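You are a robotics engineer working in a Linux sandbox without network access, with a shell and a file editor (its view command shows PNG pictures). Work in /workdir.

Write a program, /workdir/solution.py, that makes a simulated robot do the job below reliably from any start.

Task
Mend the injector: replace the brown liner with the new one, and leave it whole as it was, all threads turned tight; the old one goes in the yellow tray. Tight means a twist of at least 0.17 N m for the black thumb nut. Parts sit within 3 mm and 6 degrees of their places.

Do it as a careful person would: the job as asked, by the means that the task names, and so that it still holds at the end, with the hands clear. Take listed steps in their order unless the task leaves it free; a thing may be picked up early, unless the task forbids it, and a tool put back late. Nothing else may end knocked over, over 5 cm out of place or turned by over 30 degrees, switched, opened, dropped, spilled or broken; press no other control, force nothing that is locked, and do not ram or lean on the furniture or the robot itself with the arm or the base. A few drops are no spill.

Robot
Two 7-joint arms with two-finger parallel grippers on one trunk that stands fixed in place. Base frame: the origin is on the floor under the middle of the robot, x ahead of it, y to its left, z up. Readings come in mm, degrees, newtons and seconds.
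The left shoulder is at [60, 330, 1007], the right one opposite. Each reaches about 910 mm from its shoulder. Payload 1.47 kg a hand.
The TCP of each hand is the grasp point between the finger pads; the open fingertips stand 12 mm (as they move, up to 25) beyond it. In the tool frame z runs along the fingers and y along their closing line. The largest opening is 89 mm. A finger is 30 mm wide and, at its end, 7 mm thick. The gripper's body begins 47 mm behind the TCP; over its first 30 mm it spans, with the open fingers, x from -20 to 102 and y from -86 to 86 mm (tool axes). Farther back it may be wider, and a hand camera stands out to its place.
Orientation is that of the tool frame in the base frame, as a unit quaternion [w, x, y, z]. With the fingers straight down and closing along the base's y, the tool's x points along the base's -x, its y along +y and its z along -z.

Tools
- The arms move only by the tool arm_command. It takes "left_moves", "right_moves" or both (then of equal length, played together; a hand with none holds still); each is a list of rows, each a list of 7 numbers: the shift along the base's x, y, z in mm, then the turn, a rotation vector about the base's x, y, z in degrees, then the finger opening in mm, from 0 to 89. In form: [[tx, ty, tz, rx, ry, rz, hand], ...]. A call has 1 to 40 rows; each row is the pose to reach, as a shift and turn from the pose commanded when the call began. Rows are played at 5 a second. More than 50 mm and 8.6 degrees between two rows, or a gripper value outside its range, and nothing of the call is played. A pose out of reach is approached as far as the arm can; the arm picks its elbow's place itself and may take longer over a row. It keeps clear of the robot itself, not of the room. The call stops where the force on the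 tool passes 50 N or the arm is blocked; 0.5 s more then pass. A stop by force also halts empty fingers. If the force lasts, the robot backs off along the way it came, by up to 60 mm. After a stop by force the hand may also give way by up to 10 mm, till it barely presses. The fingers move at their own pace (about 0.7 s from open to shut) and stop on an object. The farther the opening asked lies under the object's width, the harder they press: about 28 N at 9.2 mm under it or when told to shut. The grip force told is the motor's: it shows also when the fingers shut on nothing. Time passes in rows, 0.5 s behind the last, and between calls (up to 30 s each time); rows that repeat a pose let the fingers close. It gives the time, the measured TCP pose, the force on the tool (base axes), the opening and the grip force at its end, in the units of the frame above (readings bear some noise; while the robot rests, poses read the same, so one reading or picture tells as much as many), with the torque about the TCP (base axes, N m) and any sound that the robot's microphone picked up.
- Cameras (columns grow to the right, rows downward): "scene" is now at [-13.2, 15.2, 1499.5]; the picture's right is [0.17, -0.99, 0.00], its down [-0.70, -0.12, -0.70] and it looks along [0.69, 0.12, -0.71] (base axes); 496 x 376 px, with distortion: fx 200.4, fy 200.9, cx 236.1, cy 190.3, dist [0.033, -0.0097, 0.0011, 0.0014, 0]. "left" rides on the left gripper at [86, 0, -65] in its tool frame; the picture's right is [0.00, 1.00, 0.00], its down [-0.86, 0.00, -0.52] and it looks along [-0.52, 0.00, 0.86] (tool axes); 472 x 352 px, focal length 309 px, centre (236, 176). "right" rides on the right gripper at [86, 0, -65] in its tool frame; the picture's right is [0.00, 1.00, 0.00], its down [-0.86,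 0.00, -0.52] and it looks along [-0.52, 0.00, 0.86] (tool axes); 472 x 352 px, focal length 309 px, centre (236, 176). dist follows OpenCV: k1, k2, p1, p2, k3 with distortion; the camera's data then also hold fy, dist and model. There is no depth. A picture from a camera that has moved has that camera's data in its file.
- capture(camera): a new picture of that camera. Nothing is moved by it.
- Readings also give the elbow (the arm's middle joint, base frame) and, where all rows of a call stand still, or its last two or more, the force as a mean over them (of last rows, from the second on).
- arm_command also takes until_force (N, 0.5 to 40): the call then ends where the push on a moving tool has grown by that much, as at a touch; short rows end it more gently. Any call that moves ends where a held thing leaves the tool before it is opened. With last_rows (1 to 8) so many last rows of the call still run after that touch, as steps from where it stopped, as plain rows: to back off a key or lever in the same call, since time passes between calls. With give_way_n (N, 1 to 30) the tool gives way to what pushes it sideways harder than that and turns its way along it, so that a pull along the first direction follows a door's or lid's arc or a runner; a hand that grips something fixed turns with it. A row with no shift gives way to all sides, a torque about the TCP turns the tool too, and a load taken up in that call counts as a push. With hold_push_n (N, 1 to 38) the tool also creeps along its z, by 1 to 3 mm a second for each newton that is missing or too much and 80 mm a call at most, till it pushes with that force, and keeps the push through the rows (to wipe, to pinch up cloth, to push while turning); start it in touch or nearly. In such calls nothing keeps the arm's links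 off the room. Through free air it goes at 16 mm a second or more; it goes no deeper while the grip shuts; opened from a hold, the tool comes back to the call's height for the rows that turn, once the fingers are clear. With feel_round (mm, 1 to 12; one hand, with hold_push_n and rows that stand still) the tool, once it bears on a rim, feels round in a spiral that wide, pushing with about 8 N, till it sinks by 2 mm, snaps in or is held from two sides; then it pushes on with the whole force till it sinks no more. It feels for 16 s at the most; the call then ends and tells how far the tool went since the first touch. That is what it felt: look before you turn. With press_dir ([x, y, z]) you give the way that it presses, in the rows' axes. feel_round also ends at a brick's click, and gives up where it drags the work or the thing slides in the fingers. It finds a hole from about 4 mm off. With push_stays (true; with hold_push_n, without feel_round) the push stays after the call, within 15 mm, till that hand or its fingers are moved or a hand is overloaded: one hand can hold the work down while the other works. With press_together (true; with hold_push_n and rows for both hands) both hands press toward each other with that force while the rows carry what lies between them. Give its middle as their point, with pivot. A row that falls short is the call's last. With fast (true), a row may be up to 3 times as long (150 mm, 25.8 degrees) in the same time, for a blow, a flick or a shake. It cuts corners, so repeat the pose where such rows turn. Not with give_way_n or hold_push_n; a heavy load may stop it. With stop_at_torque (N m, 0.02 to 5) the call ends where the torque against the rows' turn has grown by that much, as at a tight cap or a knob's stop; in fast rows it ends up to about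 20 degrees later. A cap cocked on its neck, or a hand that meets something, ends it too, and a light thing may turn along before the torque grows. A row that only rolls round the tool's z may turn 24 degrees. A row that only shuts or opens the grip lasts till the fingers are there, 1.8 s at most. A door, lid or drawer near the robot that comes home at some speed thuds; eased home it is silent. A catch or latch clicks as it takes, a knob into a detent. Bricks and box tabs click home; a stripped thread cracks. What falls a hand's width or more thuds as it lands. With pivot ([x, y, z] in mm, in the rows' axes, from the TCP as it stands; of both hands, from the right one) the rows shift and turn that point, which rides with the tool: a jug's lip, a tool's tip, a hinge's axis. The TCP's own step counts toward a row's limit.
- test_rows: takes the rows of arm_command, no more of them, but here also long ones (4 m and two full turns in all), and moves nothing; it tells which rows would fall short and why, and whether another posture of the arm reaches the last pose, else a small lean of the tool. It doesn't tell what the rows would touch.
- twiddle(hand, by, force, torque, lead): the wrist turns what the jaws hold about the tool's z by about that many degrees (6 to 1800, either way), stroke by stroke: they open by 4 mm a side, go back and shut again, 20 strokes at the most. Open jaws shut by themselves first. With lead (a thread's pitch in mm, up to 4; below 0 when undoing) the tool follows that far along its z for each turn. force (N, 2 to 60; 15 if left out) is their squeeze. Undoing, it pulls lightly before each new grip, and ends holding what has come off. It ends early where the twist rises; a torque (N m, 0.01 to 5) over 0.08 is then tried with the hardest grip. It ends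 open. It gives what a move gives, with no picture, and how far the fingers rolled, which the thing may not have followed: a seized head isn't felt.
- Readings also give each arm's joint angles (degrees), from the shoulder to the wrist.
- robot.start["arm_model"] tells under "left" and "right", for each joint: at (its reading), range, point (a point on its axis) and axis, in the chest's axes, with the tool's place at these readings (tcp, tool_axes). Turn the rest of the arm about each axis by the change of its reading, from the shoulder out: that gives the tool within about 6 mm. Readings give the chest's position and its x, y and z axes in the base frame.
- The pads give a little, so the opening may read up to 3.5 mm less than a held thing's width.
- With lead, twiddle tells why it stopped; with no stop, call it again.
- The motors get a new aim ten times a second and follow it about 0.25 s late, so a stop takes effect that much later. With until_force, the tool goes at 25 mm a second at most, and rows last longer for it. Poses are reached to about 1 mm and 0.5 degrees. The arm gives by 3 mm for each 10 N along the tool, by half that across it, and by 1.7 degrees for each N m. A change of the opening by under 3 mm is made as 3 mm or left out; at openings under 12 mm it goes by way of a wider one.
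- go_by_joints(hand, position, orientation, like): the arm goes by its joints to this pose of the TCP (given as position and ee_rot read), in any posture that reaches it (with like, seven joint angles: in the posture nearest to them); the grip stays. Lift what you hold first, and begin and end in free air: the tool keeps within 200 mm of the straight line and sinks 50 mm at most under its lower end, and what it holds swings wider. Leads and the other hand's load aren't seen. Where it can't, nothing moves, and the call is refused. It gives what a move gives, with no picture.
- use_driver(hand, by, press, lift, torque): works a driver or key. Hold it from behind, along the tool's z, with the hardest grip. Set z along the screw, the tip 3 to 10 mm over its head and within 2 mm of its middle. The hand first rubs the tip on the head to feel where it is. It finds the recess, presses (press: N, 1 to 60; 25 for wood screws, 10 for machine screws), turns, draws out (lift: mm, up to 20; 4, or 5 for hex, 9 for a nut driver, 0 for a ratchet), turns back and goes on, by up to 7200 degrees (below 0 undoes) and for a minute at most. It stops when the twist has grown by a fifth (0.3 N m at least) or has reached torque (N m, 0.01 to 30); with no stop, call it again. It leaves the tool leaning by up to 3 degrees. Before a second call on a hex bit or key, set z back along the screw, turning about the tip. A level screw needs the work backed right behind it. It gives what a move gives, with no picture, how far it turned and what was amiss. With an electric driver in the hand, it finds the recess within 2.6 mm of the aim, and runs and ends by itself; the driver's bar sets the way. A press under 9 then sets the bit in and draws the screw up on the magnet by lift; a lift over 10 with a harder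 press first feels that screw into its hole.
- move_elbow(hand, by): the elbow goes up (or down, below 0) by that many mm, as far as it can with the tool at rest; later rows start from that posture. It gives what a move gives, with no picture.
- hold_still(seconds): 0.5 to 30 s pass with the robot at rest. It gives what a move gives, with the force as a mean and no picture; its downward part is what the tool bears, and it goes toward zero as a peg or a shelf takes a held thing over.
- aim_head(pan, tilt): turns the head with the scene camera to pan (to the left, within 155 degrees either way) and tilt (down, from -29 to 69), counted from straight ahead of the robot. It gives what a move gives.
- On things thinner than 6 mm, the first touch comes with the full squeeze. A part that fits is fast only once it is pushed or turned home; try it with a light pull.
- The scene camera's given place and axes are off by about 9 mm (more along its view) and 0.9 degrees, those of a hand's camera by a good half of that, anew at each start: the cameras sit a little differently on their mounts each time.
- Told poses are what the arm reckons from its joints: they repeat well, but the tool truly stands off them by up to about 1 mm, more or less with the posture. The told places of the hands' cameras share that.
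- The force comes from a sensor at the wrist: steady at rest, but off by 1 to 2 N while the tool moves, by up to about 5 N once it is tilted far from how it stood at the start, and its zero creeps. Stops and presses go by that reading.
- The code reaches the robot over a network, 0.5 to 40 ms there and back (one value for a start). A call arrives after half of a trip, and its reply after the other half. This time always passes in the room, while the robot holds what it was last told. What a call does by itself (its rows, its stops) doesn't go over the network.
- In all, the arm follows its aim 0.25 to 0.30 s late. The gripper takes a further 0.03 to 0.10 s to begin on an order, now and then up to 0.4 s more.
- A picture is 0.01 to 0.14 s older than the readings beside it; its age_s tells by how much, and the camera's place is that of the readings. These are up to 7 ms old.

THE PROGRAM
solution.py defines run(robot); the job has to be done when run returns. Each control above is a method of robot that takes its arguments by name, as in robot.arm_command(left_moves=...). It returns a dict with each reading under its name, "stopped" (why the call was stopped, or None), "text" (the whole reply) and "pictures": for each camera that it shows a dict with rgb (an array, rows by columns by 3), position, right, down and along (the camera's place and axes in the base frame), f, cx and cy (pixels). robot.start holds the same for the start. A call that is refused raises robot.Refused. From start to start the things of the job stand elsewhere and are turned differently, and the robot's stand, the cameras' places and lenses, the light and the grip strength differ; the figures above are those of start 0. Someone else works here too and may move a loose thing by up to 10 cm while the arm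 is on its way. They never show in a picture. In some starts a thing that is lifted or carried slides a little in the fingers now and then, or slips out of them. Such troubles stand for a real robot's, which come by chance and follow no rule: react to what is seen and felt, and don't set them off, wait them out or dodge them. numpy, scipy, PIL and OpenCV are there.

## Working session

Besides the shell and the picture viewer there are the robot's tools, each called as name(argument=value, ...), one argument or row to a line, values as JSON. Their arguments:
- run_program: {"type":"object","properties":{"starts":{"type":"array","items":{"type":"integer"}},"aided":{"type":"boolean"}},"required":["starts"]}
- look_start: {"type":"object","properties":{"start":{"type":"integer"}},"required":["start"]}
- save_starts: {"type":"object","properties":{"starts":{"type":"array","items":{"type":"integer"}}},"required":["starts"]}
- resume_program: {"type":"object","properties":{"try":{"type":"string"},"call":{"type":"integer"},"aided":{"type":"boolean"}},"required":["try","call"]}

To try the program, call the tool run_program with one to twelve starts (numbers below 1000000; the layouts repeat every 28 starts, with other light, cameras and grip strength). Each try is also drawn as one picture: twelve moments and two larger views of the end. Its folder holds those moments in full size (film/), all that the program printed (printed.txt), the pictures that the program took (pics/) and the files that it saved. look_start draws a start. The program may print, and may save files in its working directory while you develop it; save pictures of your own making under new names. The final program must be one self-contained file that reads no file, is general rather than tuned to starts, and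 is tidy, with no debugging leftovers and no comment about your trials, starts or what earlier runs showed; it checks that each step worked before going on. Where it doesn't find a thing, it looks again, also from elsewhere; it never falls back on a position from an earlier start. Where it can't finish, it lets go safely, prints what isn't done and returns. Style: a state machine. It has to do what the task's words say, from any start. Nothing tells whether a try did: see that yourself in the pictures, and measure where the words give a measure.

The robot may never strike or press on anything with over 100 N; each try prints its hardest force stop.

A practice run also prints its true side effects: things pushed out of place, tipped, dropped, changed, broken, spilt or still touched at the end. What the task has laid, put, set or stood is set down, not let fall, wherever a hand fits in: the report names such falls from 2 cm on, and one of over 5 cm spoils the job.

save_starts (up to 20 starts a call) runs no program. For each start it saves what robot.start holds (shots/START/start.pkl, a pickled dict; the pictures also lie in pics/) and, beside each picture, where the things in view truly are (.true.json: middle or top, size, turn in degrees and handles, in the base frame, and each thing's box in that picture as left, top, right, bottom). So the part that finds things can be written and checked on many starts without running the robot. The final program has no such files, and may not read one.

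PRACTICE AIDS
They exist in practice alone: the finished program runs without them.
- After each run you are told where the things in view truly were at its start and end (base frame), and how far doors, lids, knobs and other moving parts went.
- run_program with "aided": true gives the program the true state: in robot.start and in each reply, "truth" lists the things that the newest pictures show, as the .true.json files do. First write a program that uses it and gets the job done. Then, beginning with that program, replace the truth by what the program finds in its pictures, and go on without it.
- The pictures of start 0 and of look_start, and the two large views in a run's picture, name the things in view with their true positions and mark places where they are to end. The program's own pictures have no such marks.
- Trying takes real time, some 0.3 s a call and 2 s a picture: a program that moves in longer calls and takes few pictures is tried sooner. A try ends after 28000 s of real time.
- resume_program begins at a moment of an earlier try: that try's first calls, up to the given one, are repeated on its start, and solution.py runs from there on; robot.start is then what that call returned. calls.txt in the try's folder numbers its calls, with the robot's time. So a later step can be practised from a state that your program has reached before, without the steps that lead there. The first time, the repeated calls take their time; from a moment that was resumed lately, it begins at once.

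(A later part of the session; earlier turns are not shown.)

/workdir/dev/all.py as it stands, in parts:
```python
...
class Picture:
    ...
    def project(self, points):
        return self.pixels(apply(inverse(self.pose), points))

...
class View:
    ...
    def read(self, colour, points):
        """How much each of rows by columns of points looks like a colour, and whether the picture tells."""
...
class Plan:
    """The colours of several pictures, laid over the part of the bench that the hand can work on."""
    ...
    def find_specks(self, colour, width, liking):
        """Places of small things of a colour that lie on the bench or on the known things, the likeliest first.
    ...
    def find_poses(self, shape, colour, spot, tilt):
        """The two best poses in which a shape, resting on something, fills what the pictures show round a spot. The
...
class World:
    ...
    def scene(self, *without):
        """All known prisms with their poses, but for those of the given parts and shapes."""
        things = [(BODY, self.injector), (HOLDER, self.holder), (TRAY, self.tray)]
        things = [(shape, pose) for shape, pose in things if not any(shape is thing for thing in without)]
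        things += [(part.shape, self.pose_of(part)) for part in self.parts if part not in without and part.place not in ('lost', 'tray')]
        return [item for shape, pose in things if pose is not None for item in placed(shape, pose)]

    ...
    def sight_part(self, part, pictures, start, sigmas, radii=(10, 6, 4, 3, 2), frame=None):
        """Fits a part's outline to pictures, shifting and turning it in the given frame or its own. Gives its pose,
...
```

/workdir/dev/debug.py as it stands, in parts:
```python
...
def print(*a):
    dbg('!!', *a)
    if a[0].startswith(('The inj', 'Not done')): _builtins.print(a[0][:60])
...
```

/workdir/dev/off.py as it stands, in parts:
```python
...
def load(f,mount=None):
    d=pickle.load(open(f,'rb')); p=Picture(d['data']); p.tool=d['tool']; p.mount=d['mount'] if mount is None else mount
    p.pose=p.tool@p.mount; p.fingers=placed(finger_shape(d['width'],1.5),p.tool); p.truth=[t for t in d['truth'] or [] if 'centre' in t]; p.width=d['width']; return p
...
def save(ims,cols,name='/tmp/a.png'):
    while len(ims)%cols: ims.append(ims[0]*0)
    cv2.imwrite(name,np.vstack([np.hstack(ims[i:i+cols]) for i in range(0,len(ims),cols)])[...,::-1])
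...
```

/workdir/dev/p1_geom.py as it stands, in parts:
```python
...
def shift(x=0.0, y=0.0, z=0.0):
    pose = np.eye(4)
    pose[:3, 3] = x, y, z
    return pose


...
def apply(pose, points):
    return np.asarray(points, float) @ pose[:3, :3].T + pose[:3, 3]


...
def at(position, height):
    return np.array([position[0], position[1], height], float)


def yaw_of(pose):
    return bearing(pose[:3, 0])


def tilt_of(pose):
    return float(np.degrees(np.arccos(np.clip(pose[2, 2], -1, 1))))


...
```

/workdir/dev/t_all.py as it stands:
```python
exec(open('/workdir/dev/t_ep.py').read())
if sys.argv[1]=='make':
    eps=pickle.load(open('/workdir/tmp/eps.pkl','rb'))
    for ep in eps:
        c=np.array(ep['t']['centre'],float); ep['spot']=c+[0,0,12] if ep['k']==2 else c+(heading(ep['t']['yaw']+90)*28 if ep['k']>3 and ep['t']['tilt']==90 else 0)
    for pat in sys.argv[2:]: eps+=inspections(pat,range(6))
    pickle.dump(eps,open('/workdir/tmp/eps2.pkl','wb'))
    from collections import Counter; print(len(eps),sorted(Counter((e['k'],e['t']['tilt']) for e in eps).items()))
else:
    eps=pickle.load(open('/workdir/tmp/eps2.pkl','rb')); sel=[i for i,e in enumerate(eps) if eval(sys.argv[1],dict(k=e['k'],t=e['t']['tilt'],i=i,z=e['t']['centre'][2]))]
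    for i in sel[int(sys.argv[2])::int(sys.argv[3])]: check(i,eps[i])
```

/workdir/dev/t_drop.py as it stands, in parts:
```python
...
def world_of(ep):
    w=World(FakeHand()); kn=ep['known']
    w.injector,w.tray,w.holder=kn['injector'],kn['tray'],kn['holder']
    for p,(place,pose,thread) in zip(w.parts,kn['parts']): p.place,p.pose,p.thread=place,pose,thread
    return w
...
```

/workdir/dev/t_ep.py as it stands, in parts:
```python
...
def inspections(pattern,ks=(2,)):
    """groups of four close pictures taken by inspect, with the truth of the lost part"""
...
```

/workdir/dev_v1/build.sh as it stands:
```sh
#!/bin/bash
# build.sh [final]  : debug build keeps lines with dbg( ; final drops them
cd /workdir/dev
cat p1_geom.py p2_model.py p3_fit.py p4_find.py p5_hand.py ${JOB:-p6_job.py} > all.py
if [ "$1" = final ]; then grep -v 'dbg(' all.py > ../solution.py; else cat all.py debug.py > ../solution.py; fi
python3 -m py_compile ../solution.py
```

View /tmp/a.png

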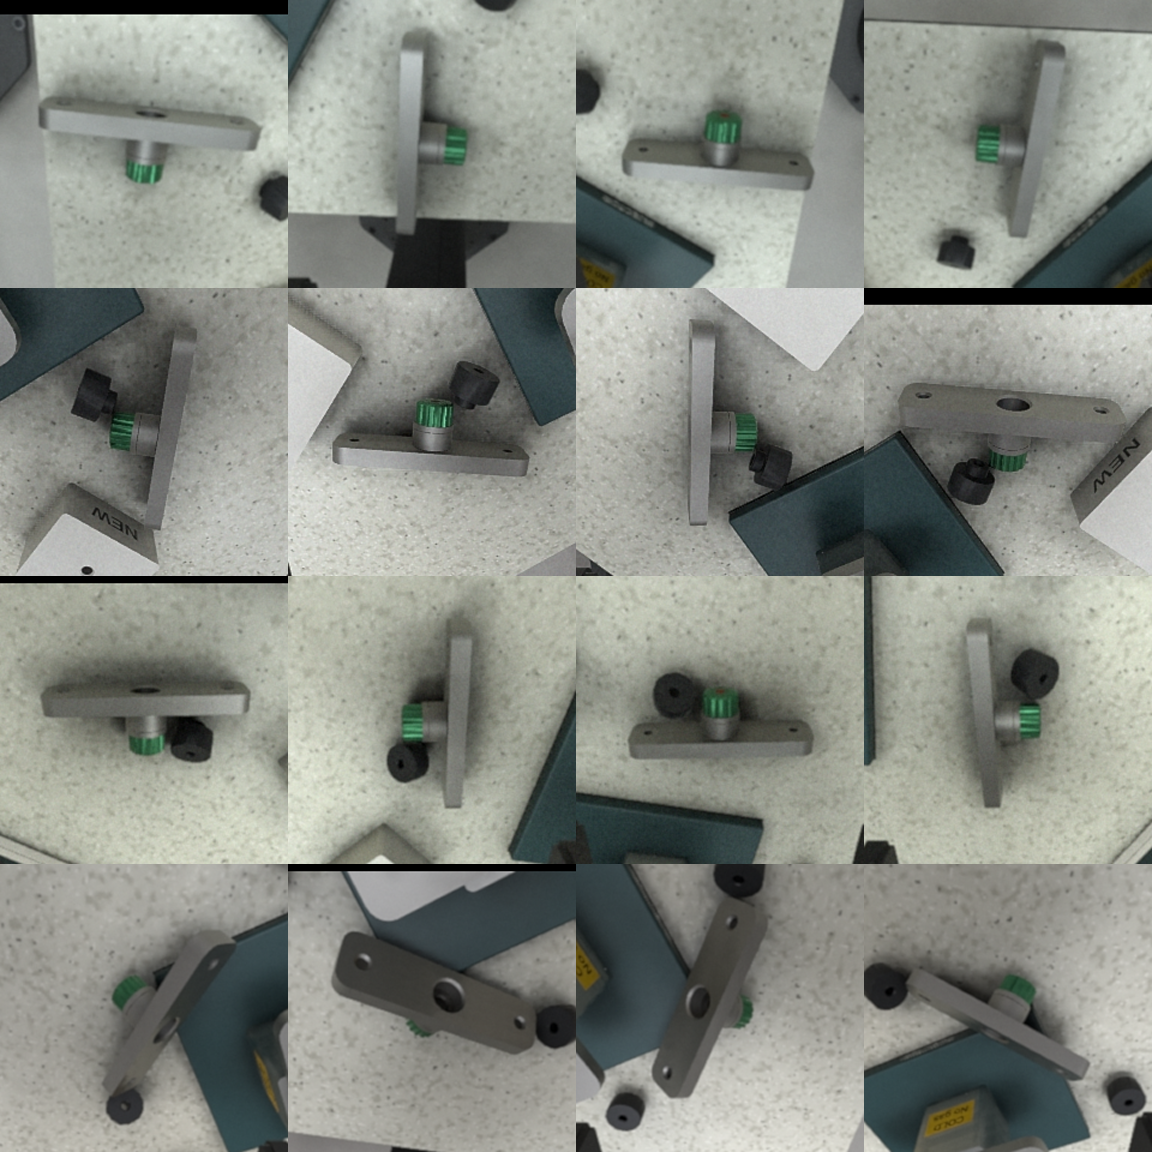

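```bash
cd /workdir/dev; python3 t_all.py make '018_start[0-689]*' '020_start*' '022_start*' '023_start*' | cut -c1-400; cat > t_x.py <<'EOF'
exec(open('/workdir/dev/t_ep.py').read())
ims=[]
for run in ('023_start63','023_start84','023_start92','023_start94'):
    ep=[e for e in inspections(run) if e['t']['tilt']>80][0]; w=world_of(ep); part=w.head; pics=[load(f) for f in ep['close']]; c=np.array(ep['t']['centre'],float)
    plan=Plan(pics,w.scene(part)); spot=next(plan.find_specks('green',22,-np.linalg.norm(Plan.GRID-at(ep['spot'],0),axis=2)/100))
    print(run,c,ep['t']['tilt'],ep['t']['yaw'],spot,[apply(n.pose,n.middle) for n in w.nuts])
    for tilt in (90,101,None):
        for pose in plan.find_poses(part.shape,part.colour,spot,tilt):
            f,sh=w.sight_part(part,pics,pose,[3,3,2,6,6,6],(6,3,2,2),shift(*apply(pose,part.middle)))
            print('  ',tilt,apply(pose,part.middle)-c,'t%.0f y%.0f'%(tilt_of(pose),yaw_of(pose)),'->',apply(f,part.middle)-c,'t%.0f %.2f'%(tilt_of(f),sh))
    for v in plan.views:
        q=np.clip(v.picture.project(c),0,[471,351]); x,y=int(q[0]),int(q[1])
        im=np.dstack([(v.maps[k]*255).astype('u1') for k in('grey','green','black')]); ims.append(np.pad(im,((120,120),(120,120),(0,0)))[y:y+240,x:x+240])
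save(ims,8)
EOF
OMP_NUM_THREADS=1 python3 t_x.py
```

```text
181 [((0, 0), 8), ((0, 90), 1), ((0, 180), 3), ((1, 0), 6), ((1, 90), 46), ((1, 180), 4), ((2, 0), 60), ((2, 10), 2), ((2, 12), 1), ((2, 13), 1), ((2, 26), 1), ((2, 52), 1), ((2, 90), 2), ((2, 100), 3), ((2, 128), 1), ((3, 0), 18), ((3, 90), 1), ((4, 90), 11), ((5, 0), 7), ((5, 90), 4)]
023_start63 [479. -28. 765.] 90 -3.0 [480. -42. 766.] [array([640.48, 160.02, 760.  ]), array([540.  , -29.52, 760.  ])]
   90 [ 1.92 -0.85  1.66] t90 y-7 -> [ 0.52 -0.67  0.11] t90 0.49
   101 [ 0.29 -1.08  2.18] t101 y1 -> [ 0.51 -0.68  0.13] t90 0.48
   None [-0.91 -2.75 10.72] t112 y-180 -> [ 0.12 -1.4   7.69] t108 0.22
   None [ 2.08 -1.2   1.49] t86 y-7 -> [ 0.52 -0.67  0.1 ] t90 0.48
023_start84 [663. 383. 763.] 100 45.0 [674. 372. 766.] [array([649.91, 379.99, 760.  ]), array([650.28, 129.59, 760.  ])]
   90 [  8.07 -21.21   2.08] t90 y165 -> [  6.36 -20.91  -0.56] t93 0.15
   101 [  5.55 -22.62   3.32] t101 y154 -> [  5.44 -21.16   0.69] t101 0.11
   101 [  1.43 -13.57  11.13] t101 y125 -> [  3.41 -14.16  11.7 ] t101 0.14
   None [ 3.26 -4.45 14.34] t124 y-133 -> [ 5.28 -4.07 17.58] t122 0.26
   None [ 3.59 -8.59 10.83] t138 y52 -> [ 2.78 -9.81  7.94] t139 0.15
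023_start92 [688. 236. 765.] 90 -51.0 [698. 244. 766.] [array([640.29, 250.24, 760.  ]), array([610.15,  89.51, 760.  ])]
   90 [0.18 1.04 0.01] t90 y127 -> [ 0.12  0.52 -0.23] t90 0.46
   90 [ 0.92 11.67  0.17] t90 y75 -> [-0.85  9.2  -2.48] t100 0.13
   101 [0.24 0.82 3.4 ] t101 y131 -> [ 0.12  0.53 -0.18] t90 0.46
   101 [ 2.03 17.07  2.89] t101 y40 -> [-0.49 17.86  1.39] t99 0.10
   None [ 2.54 -0.13 10.31] t109 y-51 -> [ 1.99 -1.21  9.83] t109 0.17
   None [ 4.41  4.98 13.  ] t137 y-44 -> [ 3.6   6.92 12.07] t136 0.13Traceback (most recent call last):
  File "/workdir/dev/t_x.py", line 5, in <module>
    plan=Plan(pics,w.scene(part)); spot=next(plan.find_specks('green',22,-np.linalg.norm(Plan.GRID-at(ep['spot'],0),axis=2)/100))
                                        ~~~~^^^^^^^^^^^^^^^^^^^^^^^^^^^^^^^^^^^^^^^^^^^^^^^^^^^^^^^^^^^^^^^^^^^^^^^^^^^^^^^^^^^^^
StopIteration
```

View /tmp/a.png

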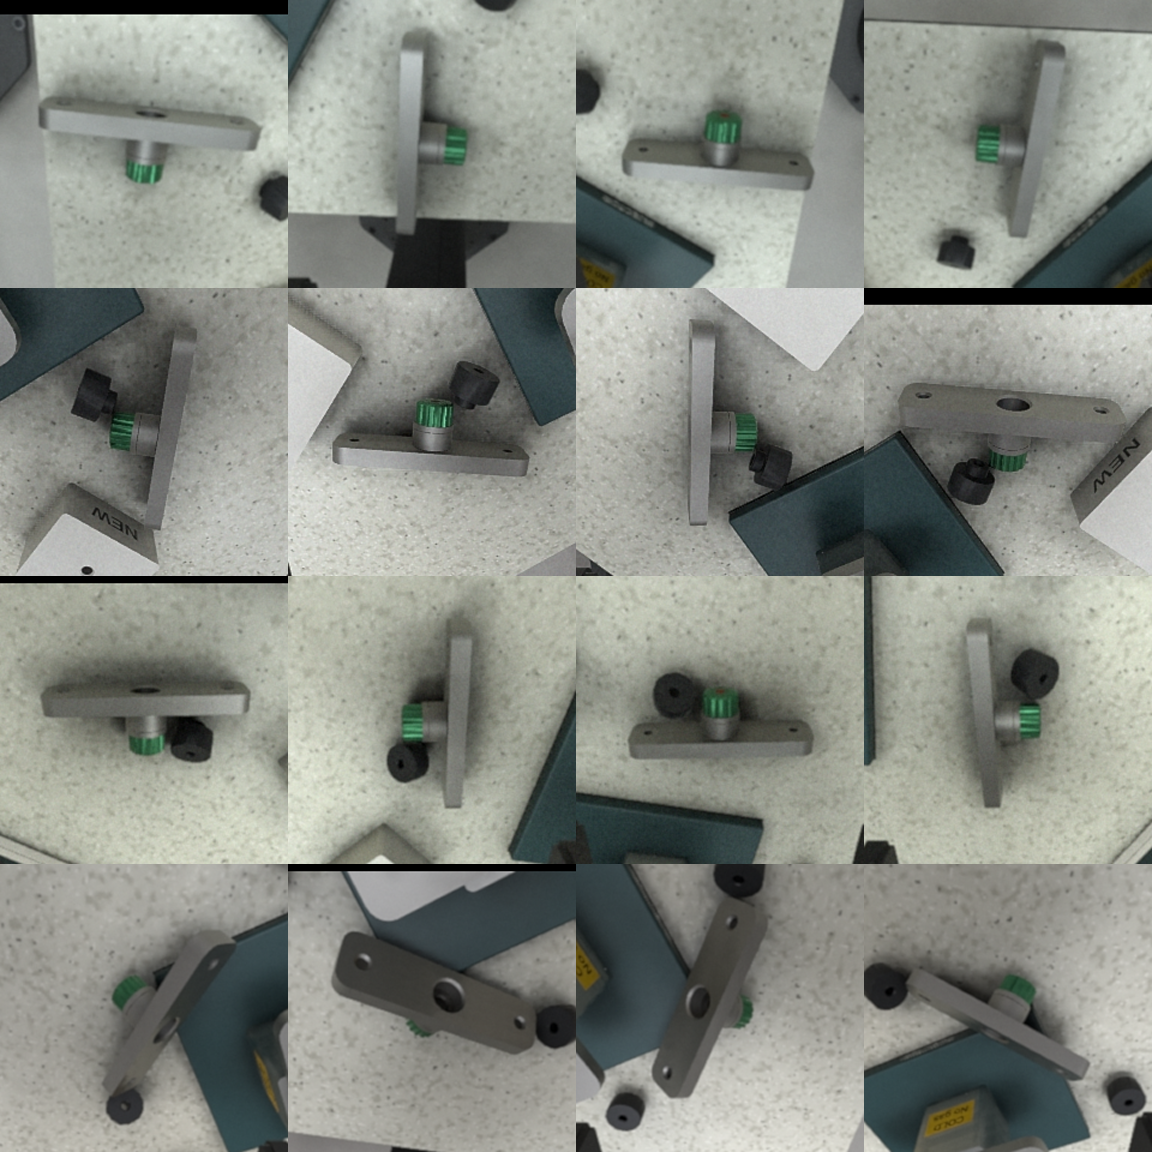

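```bash
cd /workdir/runs/023_start97; awk '/== take the head/{n++} n>=3' log.txt | head -22 | cut -c1-150; awk '$1>=272 && $1<=290' trace.txt | cut -c1-250;  python3 - <<'EOF'
import pickle
for v in range(42,51):
    d=pickle.load(open(f'v{v:03d}.pkl','rb')); print(v,[(t['name'][:13],t['centre'],t['yaw'],t['tilt']) for t in d['truth'] if t['name'] in('injector body','injector head','liner holder')])
EOF
```

```text
[262 536s v42] == take the head
[267 542s v44] the head bench [-0.1 -0.  -0.   0.  -0.   0.1] 0.69 343
[267 542s v44] choice [469.6  -0.3 786.7] 276.58 0.0 0.0 True
[271 554s v44] held [ 0.3  0.5 13.8] 22.8 0.0 True
[272 556s v44] == fit the head
[273 557s v44] DROP the head 5
[280 565s v45] the injector [ 0.4  0.4 -0.1] 0.95 207
[280 565s v45] the head hand [-0.2 -0.3 -3.3 -0.   0.   2.6] 0.28 30
[288 572s v45] !! fit: a pose is out of reach
[288 572s v45] == recover the head
[290 574s v45] == search the head
[303 586s v49] again injector 0.39 [189.6  28.3   0. ] 22.48
[303 586s v49] again tray 0.35 [-51.6  91.8   0. ] 73.2
[303 586s v49] again rod 0.25 [612. 124. 750.]
[303 586s v49] == fit the head
[306 592s v49] DROP the head 1
[308 594s v49] !! fit: it slipped out of the fingers
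[308 594s v49] == recover the head
[309 596s v49] == search the head
[318 604s v53] again injector 0.69 [33.6 74.3  0. ] -13.52
[318 604s v53] the injector [ 0.7  0.9 -0.2] 0.79 732
[318 604s v53] again tray 0.78 [6.4 9.8 0. ] 1.2
272 555.6 arm 5x[ 0.  0.  8.  0.  0.  0. 12.] until_force=6.0 -> [469.5, -0.0, 794.7] w22.8 g28 F[-0.5, -0.3, -2.1] T[0.05, -0.09, 0.01] J[27, 25, 13, 115, -8, 41, 141] 
273 557.1 arm 5x[  0.    0.  107.3   0.   -0.1   0.   12. ] -> [469.0, -0.7, 902.0] w22.8 g28 F[-0.2, -0.1, -2.1] T[0.02, -0.03, 0.01] J[26, 15, 14, 110, -4, 56, 138] 
275 560.8 arm 3x[ 0.  0.  0.  0.  0.  0. 12.] -> [609.2, 43.3, 902.0] w21.2 g23 F[-0.7, -0.5, -1.1] T[0.07, -0.11, 0.01] J[18, 33, 13, 83, -8, 65, 98] 
276 561.8 arm 2x[-0.7 -0.4 -4.7 -0.   0.  -0.1 12. ] -> [609.8, 43.1, 901.1] w21.2 g23 F[0.5, -0.2, 3.9] T[0.03, -0.13, 0.06] J[18, 33, 13, 84, -8, 64, 98] 
277 562.7 arm 2x[-1.3 -0.2 -3.8  0.2  0.4 -0.2 12. ] -> [606.9, 40.7, 894.5] w21.2 g23 F[0.7, -3.4, -0.2] T[0.02, -0.18, 0.05] J[18, 33, 13, 84, -8, 64, 98] 
278 563.7 arm 2x[ 1.6  2.2  2.8 -0.3  0.2  0.4 12. ] -> [606.4, 41.5, 894.4] w21.2 g24 F[-0.3, -5.3, -1.1] T[-0.05, -0.12, 0.05] J[17, 33, 14, 84, -7, 64, 98] 
279 564.6 arm 2x[ 2.1  1.4  2.9  0.5 -0.5 -0.1 12. ] -> [607.8, 43.0, 897.2] w21.2 g24 F[-3.5, -3.8, -1.4] T[-0.04, 0.03, -0.04] J[18, 34, 13, 83, -8, 65, 98] 
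280 capture left v045
281 565.7 arm 2x[ 0.5  0.4 -5.9 -0.3 -0.4  0.1 12. ] -> [607.5, 43.0, 897.0] w21.2 g23 F[-6.7, -2.3, 5.7] T[0.12, 0.25, -0.15] J[18, 33, 13, 84, -8, 64, 98] 
282 566.7 arm 2x[ 0.8  0.4 -5.7 -0.1  0.1  0.2 12. ] -> [608.6, 42.2, 896.2] w21.2 g24 F[-9.7, -1.9, 11.9] T[0.1, 0.34, -0.13] J[18, 33, 13, 84, -8, 64, 98] 
283 567.6 arm 2x[-0.3  1.2 -4.9  0.1  0.1  0.2 12. ] -> [609.1, 41.2, 894.9] w21.2 g23 F[-9.6, -3.4, 16.5] T[0.13, 0.28, -0.13] J[18, 34, 13, 84, -8, 64, 98] 
284 568.6 arm 2x[-0.8  2.2 -3.6  0.1  0.1 -0.1 12. ] -> [608.8, 41.1, 894.3] w21.2 g24 F[-8.8, -5.6, 18.9] T[0.03, 0.25, -0.08] J[18, 33, 13, 84, -8, 63, 98] 
285 569.5 arm 2x[-0.5  2.3 -3.   0.4  0.4 -0.1 12. ] -> [608.7, 40.9, 893.5] w21.2 g24 F[-9.1, -8.4, 20.5] T[-0.09, 0.23, -0.01] J[18, 33, 13, 84, -8, 63, 98] 
286 570.5 arm 2x[-0.4  2.5 -2.2  0.5  0.5  0.1 12. ] -> [609.7, 49.7, 876.8] w20.8 g23 F[-0.1, -6.0, 1.5] T[-0.15, -0.21, -0.05] J[18, 34, 12, 85, -8, 62, 98] 
287 571.4 arm 2x[-1.4 -6.3 14.5 -0.8 -0.2 -0.4 12. ] -> [608.9, 49.5, 887.9] w20.8 g23 F[1.8, 0.0, -1.2] T[0.1, -0.17, -0.02] J[18, 34, 12, 84, -8, 64, 98] 
288 572.4 arm 2x[-0.6 -6.1  3.4 -0.7 -0.3 -0.3 12. ] -> [609.3, 47.8, 890.4] w20.8 g23 F[-0.1, 4.9, -1.3] T[0.32, -0.12, 0.0] J[18, 34, 13, 84, -8, 64, 98] 
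289 573.3 arm 2x[ 0.   0.  11.6 -0.2 -0.5 -0.  12. ] -> [607.1, 43.5, 898.0] w20.8 g23 F[0.2, 0.3, -8.6] T[0.22, -0.08, 0.01] J[18, 32, 13, 85, -8, 64, 98] 
290 574.3 arm 2x[ 2.2  4.3  4.   0.1  0.3  0.5 12. ] -> [609.4, 47.6, 900.9] w20.8 g23 F[-1.5, -1.2, -12.5] T[0.1, -0.12, 0.0] J[18, 33, 13, 84, -8, 64, 97] 
42 [('injector body', [609.0, 43.0, 799.0], -115.0, 0), ('injector head', [470.0, -1.0, 768.0], -84.0, 0), ('liner holder', [583.0, 202.0, 767.0], -96.0, 0)]
43 [('injector body', [609.0, 43.0, 799.0], -115.0, 0), ('injector head', [470.0, -1.0, 768.0], -84.0, 0), ('liner holder', [583.0, 202.0, 767.0], -96.0, 0)]
44 [('injector body', [609.0, 43.0, 799.0], -115.0, 0), ('injector head', [470.0, -1.0, 768.0], -84.0, 0), ('liner holder', [583.0, 202.0, 767.0], -96.0, 0)]
45 [('injector body', [609.0, 43.0, 799.0], -115.0, 0), ('injector head', [607.0, 42.0, 862.0], -111.0, 7), ('liner holder', [583.0, 202.0, 767.0], -96.0, 0)]
46 [('injector body', [628.0, 50.0, 799.0], -106.0, 0), ('injector head', [610.0, 46.0, 869.0], -81.0, 14), ('liner holder', [583.0, 202.0, 767.0], -96.0, 0)]
47 [('injector body', [590.0, 60.0, 799.0], -126.0, 0), ('injector head', [604.0, 38.0, 865.0], -162.0, 9), ('liner holder', [583.0, 202.0, 767.0], -96.0, 0)]
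48 [('injector body', [605.0, 105.0, 799.0], -135.0, 0), ('injector head', [602.0, 41.0, 864.0], 129.0, 11), ('liner holder', [590.0, 229.0, 767.0], -75.0, 0)]
49 [('injector body', [642.0, 118.0, 799.0], -128.0, 0), ('injector head', [603.0, 41.0, 864.0], 70.0, 18), ('liner holder', [590.0, 233.0, 767.0], -70.0, 0)]
50 [('injector body', [642.0, 118.0, 799.0], -128.0, 0), ('injector head', [599.0, 39.0, 839.0], 71.0, 10), ('liner holder', [590.0, 233.0, 767.0], -70.0, 0)]
```

```bash
cd /workdir/dev; wc -l p*.py; cat build.sh; cat debug.py
```

```text
  142 p1_geom.py
   88 p2_model.py
  144 p3_fit.py
  179 p4_find.py
  201 p5_hand.py
  194 p6_world.py
  188 p7_plan.py
  515 p8_job.py
 1651 total
#!/bin/bash
# build.sh [final]  : debug build keeps lines with dbg( ; final drops them.  CFG='dict(...)' sets debug options; EXTRA=file appended
cd /workdir/dev
cat p1_geom.py p2_model.py p3_fit.py p4_find.py p5_hand.py p6_world.py p7_plan.py p8_job.py > all.py
if [ "$1" = final ]; then grep -v 'dbg(' all.py > ../solution.py; else (cat all.py; echo; echo "CFG = ${CFG:-dict()}"; cat debug.py ${EXTRA}) > ../solution.py; fi
python3 -m py_compile ../solution.py


# ======== development logging, checkpoints and made-up drops
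import pickle as _pickle, time as _time, builtins as _builtins, glob as _glob
np.set_printoptions(precision=1, suppress=True, linewidth=250)
_LOG = []
_LAST = {}
_LOGF = open('log.txt', 'w')
_look = Hand.look
def _logged_look(self):
    p = _look(self)
    job = _LAST.get('job'); w = job.world
    _LOG.append(1)
    known = dict(injector=w.injector, tray=w.tray, holder=w.holder, parts=[(q.place, q.pose, q.thread) for q in w.parts], part=w.parts.index(job.part) if job.part else None)
    _pickle.dump(dict(data=_LAST['pic'], tool=p.tool, width=self.width, mount=self.mount, truth=_LAST.get('truth'), clock=self.reply['clock'], tag=_LAST.get('tag'), state=_LAST.get('state'), known=known), open('v%03d.pkl' % (len(_LOG) - 1), 'wb'))
    return p
Hand.look = _logged_look
class _Spy:
    def __init__(s, robot):
        s.r = robot; s.start = robot.start; s.Refused = robot.Refused; s.f = open('trace.txt', 'w'); s.n = 0
    def __getattr__(s, name):
        def call(**kw):
            if name == 'arm_command' and _LAST.get('drop'): kw = _LAST['drop'](s, kw)
            s.n += 1
            r = getattr(s.r, name)(**kw)
            if name == 'capture':
                _LAST['pic'] = r['pictures'][kw['camera']]; _LAST['truth'] = r.get('truth')
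                s.f.write('%d capture %s v%03d\n' % (s.n, kw['camera'], len(_LOG)))
            elif 'clock' in r and 'left_position' in r:
                rows = kw.get('left_moves')
                arg = ('%dx%s' % (len(rows), np.round(rows[-1], 1)) if rows else '') + ''.join(' %s=%s' % (k, v) for k, v in kw.items() if not k.endswith('_moves') and k not in ('like', 'orientation'))
                ex = ' | '.join(l for l in r['text'].split('\n') if not l.startswith(('clock', 'left_', 'right_', 'chest', 'head pan', 'left joints', 'right joints')))
                s.f.write('%d %.1f %s %s -> %s w%.1f g%.0f F%s T%s J%s %s\n' % (s.n, r['clock'], name[:3], arg, r['left_position'], r['left_width'], r['left_grasp_force'], r['left_ft_force'], r['left_ft_torque'], [round(j) for j in r['left_joint angles']], ex[:260]))
                _LAST['clock'] = r['clock']
            _LAST['n'] = s.n
            s.f.flush()
            return r
        return call
def _state_of(job):
    h, w = job.hand, job.world
    return dict(hand={k: v for k, v in vars(h).items() if k not in ('robot', 'reply')}, reply={k: v for k, v in h.reply.items() if k not in ('pictures', 'truth')},
                world={k: v for k, v in vars(w).items() if k in ('injector', 'holder', 'tray', 'room', 'margin', 'back')},
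                parts=[{k: v for k, v in vars(p).items() if k in ('place', 'pose', 'thread', 'lean', 'square', 'misses')} for p in w.parts],
                job=dict(focus=job.focus, pulled=job.pulled, troubles=job.troubles), n=_LAST.get('n', 0))
def _restore(robot, d):
    job = Job.__new__(Job); h = Hand.__new__(Hand); vars(h).update(d['hand']); h.robot = robot; h.reply = d['reply']
    job.robot, job.hand, job.world, job.part = robot, h, World(h), None
    job.planner = Planner(h, job.world); vars(job.world).update(d['world']); vars(job).update(d['job'])
    for p, q in zip(job.world.parts, d['parts']): vars(p).update(q)
    return job
def dbg(*a):
    if a[0] == '==':
        job = a[-1]; a = a[:-1]; _LAST['job'] = job; _LAST['state'] = a[1]
        if _time.time() - _LAST.setdefault('t0', _time.time()) > CFG.get('cap', 1500): raise SystemError('real time cap')
        if a[1] == 'decide':
            _pickle.dump(_state_of(job), open('ck%04d.pkl' % _LAST.get('n', 0), 'wb'))
            if CFG.get('until') and eval(CFG['until'], dict(w=job.world, left=_LAST.get('wanted'))): raise SystemExit
            return
        _plan_drop(job, a[1])
    _builtins.print('[%d %.0fs v%d]' % (_LAST.get('n', 0), _LAST.get('clock', 0), len(_LOG) - 1), *[round(float(x), 2) if isinstance(x, (float, np.floating)) else x for x in a], file=_LOGF, flush=True)
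def print(*a):
    dbg('!!', *a)
    if a[0].startswith(('The inj', 'Not done')): _builtins.print(a[0][:60])
_RNG = None
def _plan_drop(job, state):
    """Opens the fingers for a moment somewhere in a carry, to practise what follows a slip."""
    _LAST['drop'] = None
    wanted = _LAST.setdefault('wanted', None)
    if wanted is None:
        wanted = _LAST['wanted'] = list(CFG.get('drops', []))
        if CFG.get('random'):
            options = CFG.get('options', [(k, 'park') for k in range(4)] + [(4, 'discard')] + [(k, 'fit') for k in (0, 1, 2, 3, 5)])
            wanted += [options[i] for i in _RNG.choice(len(options), CFG['random'], replace=False)]
    key = (job.world.parts.index(job.part), state) if job.part else None
    if key not in wanted: return
    wanted.remove(key)
    left = [int(_RNG.integers(*CFG.get('rows', (1, 22))))]
    def hook(spy, kw):
        rows = kw['left_moves']
        if not job.hand.holding: return kw
        if len(rows) < left[0]:
            left[0] -= len(rows); return kw
        _LAST['drop'] = None
        k = max(left[0] - 1, 0)
        rows = rows[:k] + [r[:6] + [job.part.width + 6] for r in (rows[k:] + rows[-1:] * 3)[:3]]
        dbg('DROP', job.part.name, k)
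        spy.n += 1
        spy.r.arm_command(left_moves=rows)
        return dict(left_moves=[[0.0] * 6 + [job.hand.opening]] * 3)
    _LAST['drop'] = hook
def run(robot):
    global _RNG
    t = _time.time(); spy = _Spy(robot)
    _RNG = np.random.default_rng([CFG.get('salt', 0), int(abs(sum(robot.start.get('left_position', [0])) * 10))])
    try:
        if CFG.get('resume'):
            d = _pickle.load(open(CFG['resume'], 'rb')); job = _restore(spy, d); spy.n = _LAST['n'] = d['n']
            job.run(job.decide)
        else:
            job = Job(spy); job.run(job.prepare)
    except SystemExit: _builtins.print('enough')
    finally: dbg('real time %.0f s' % (_time.time() - t))
```

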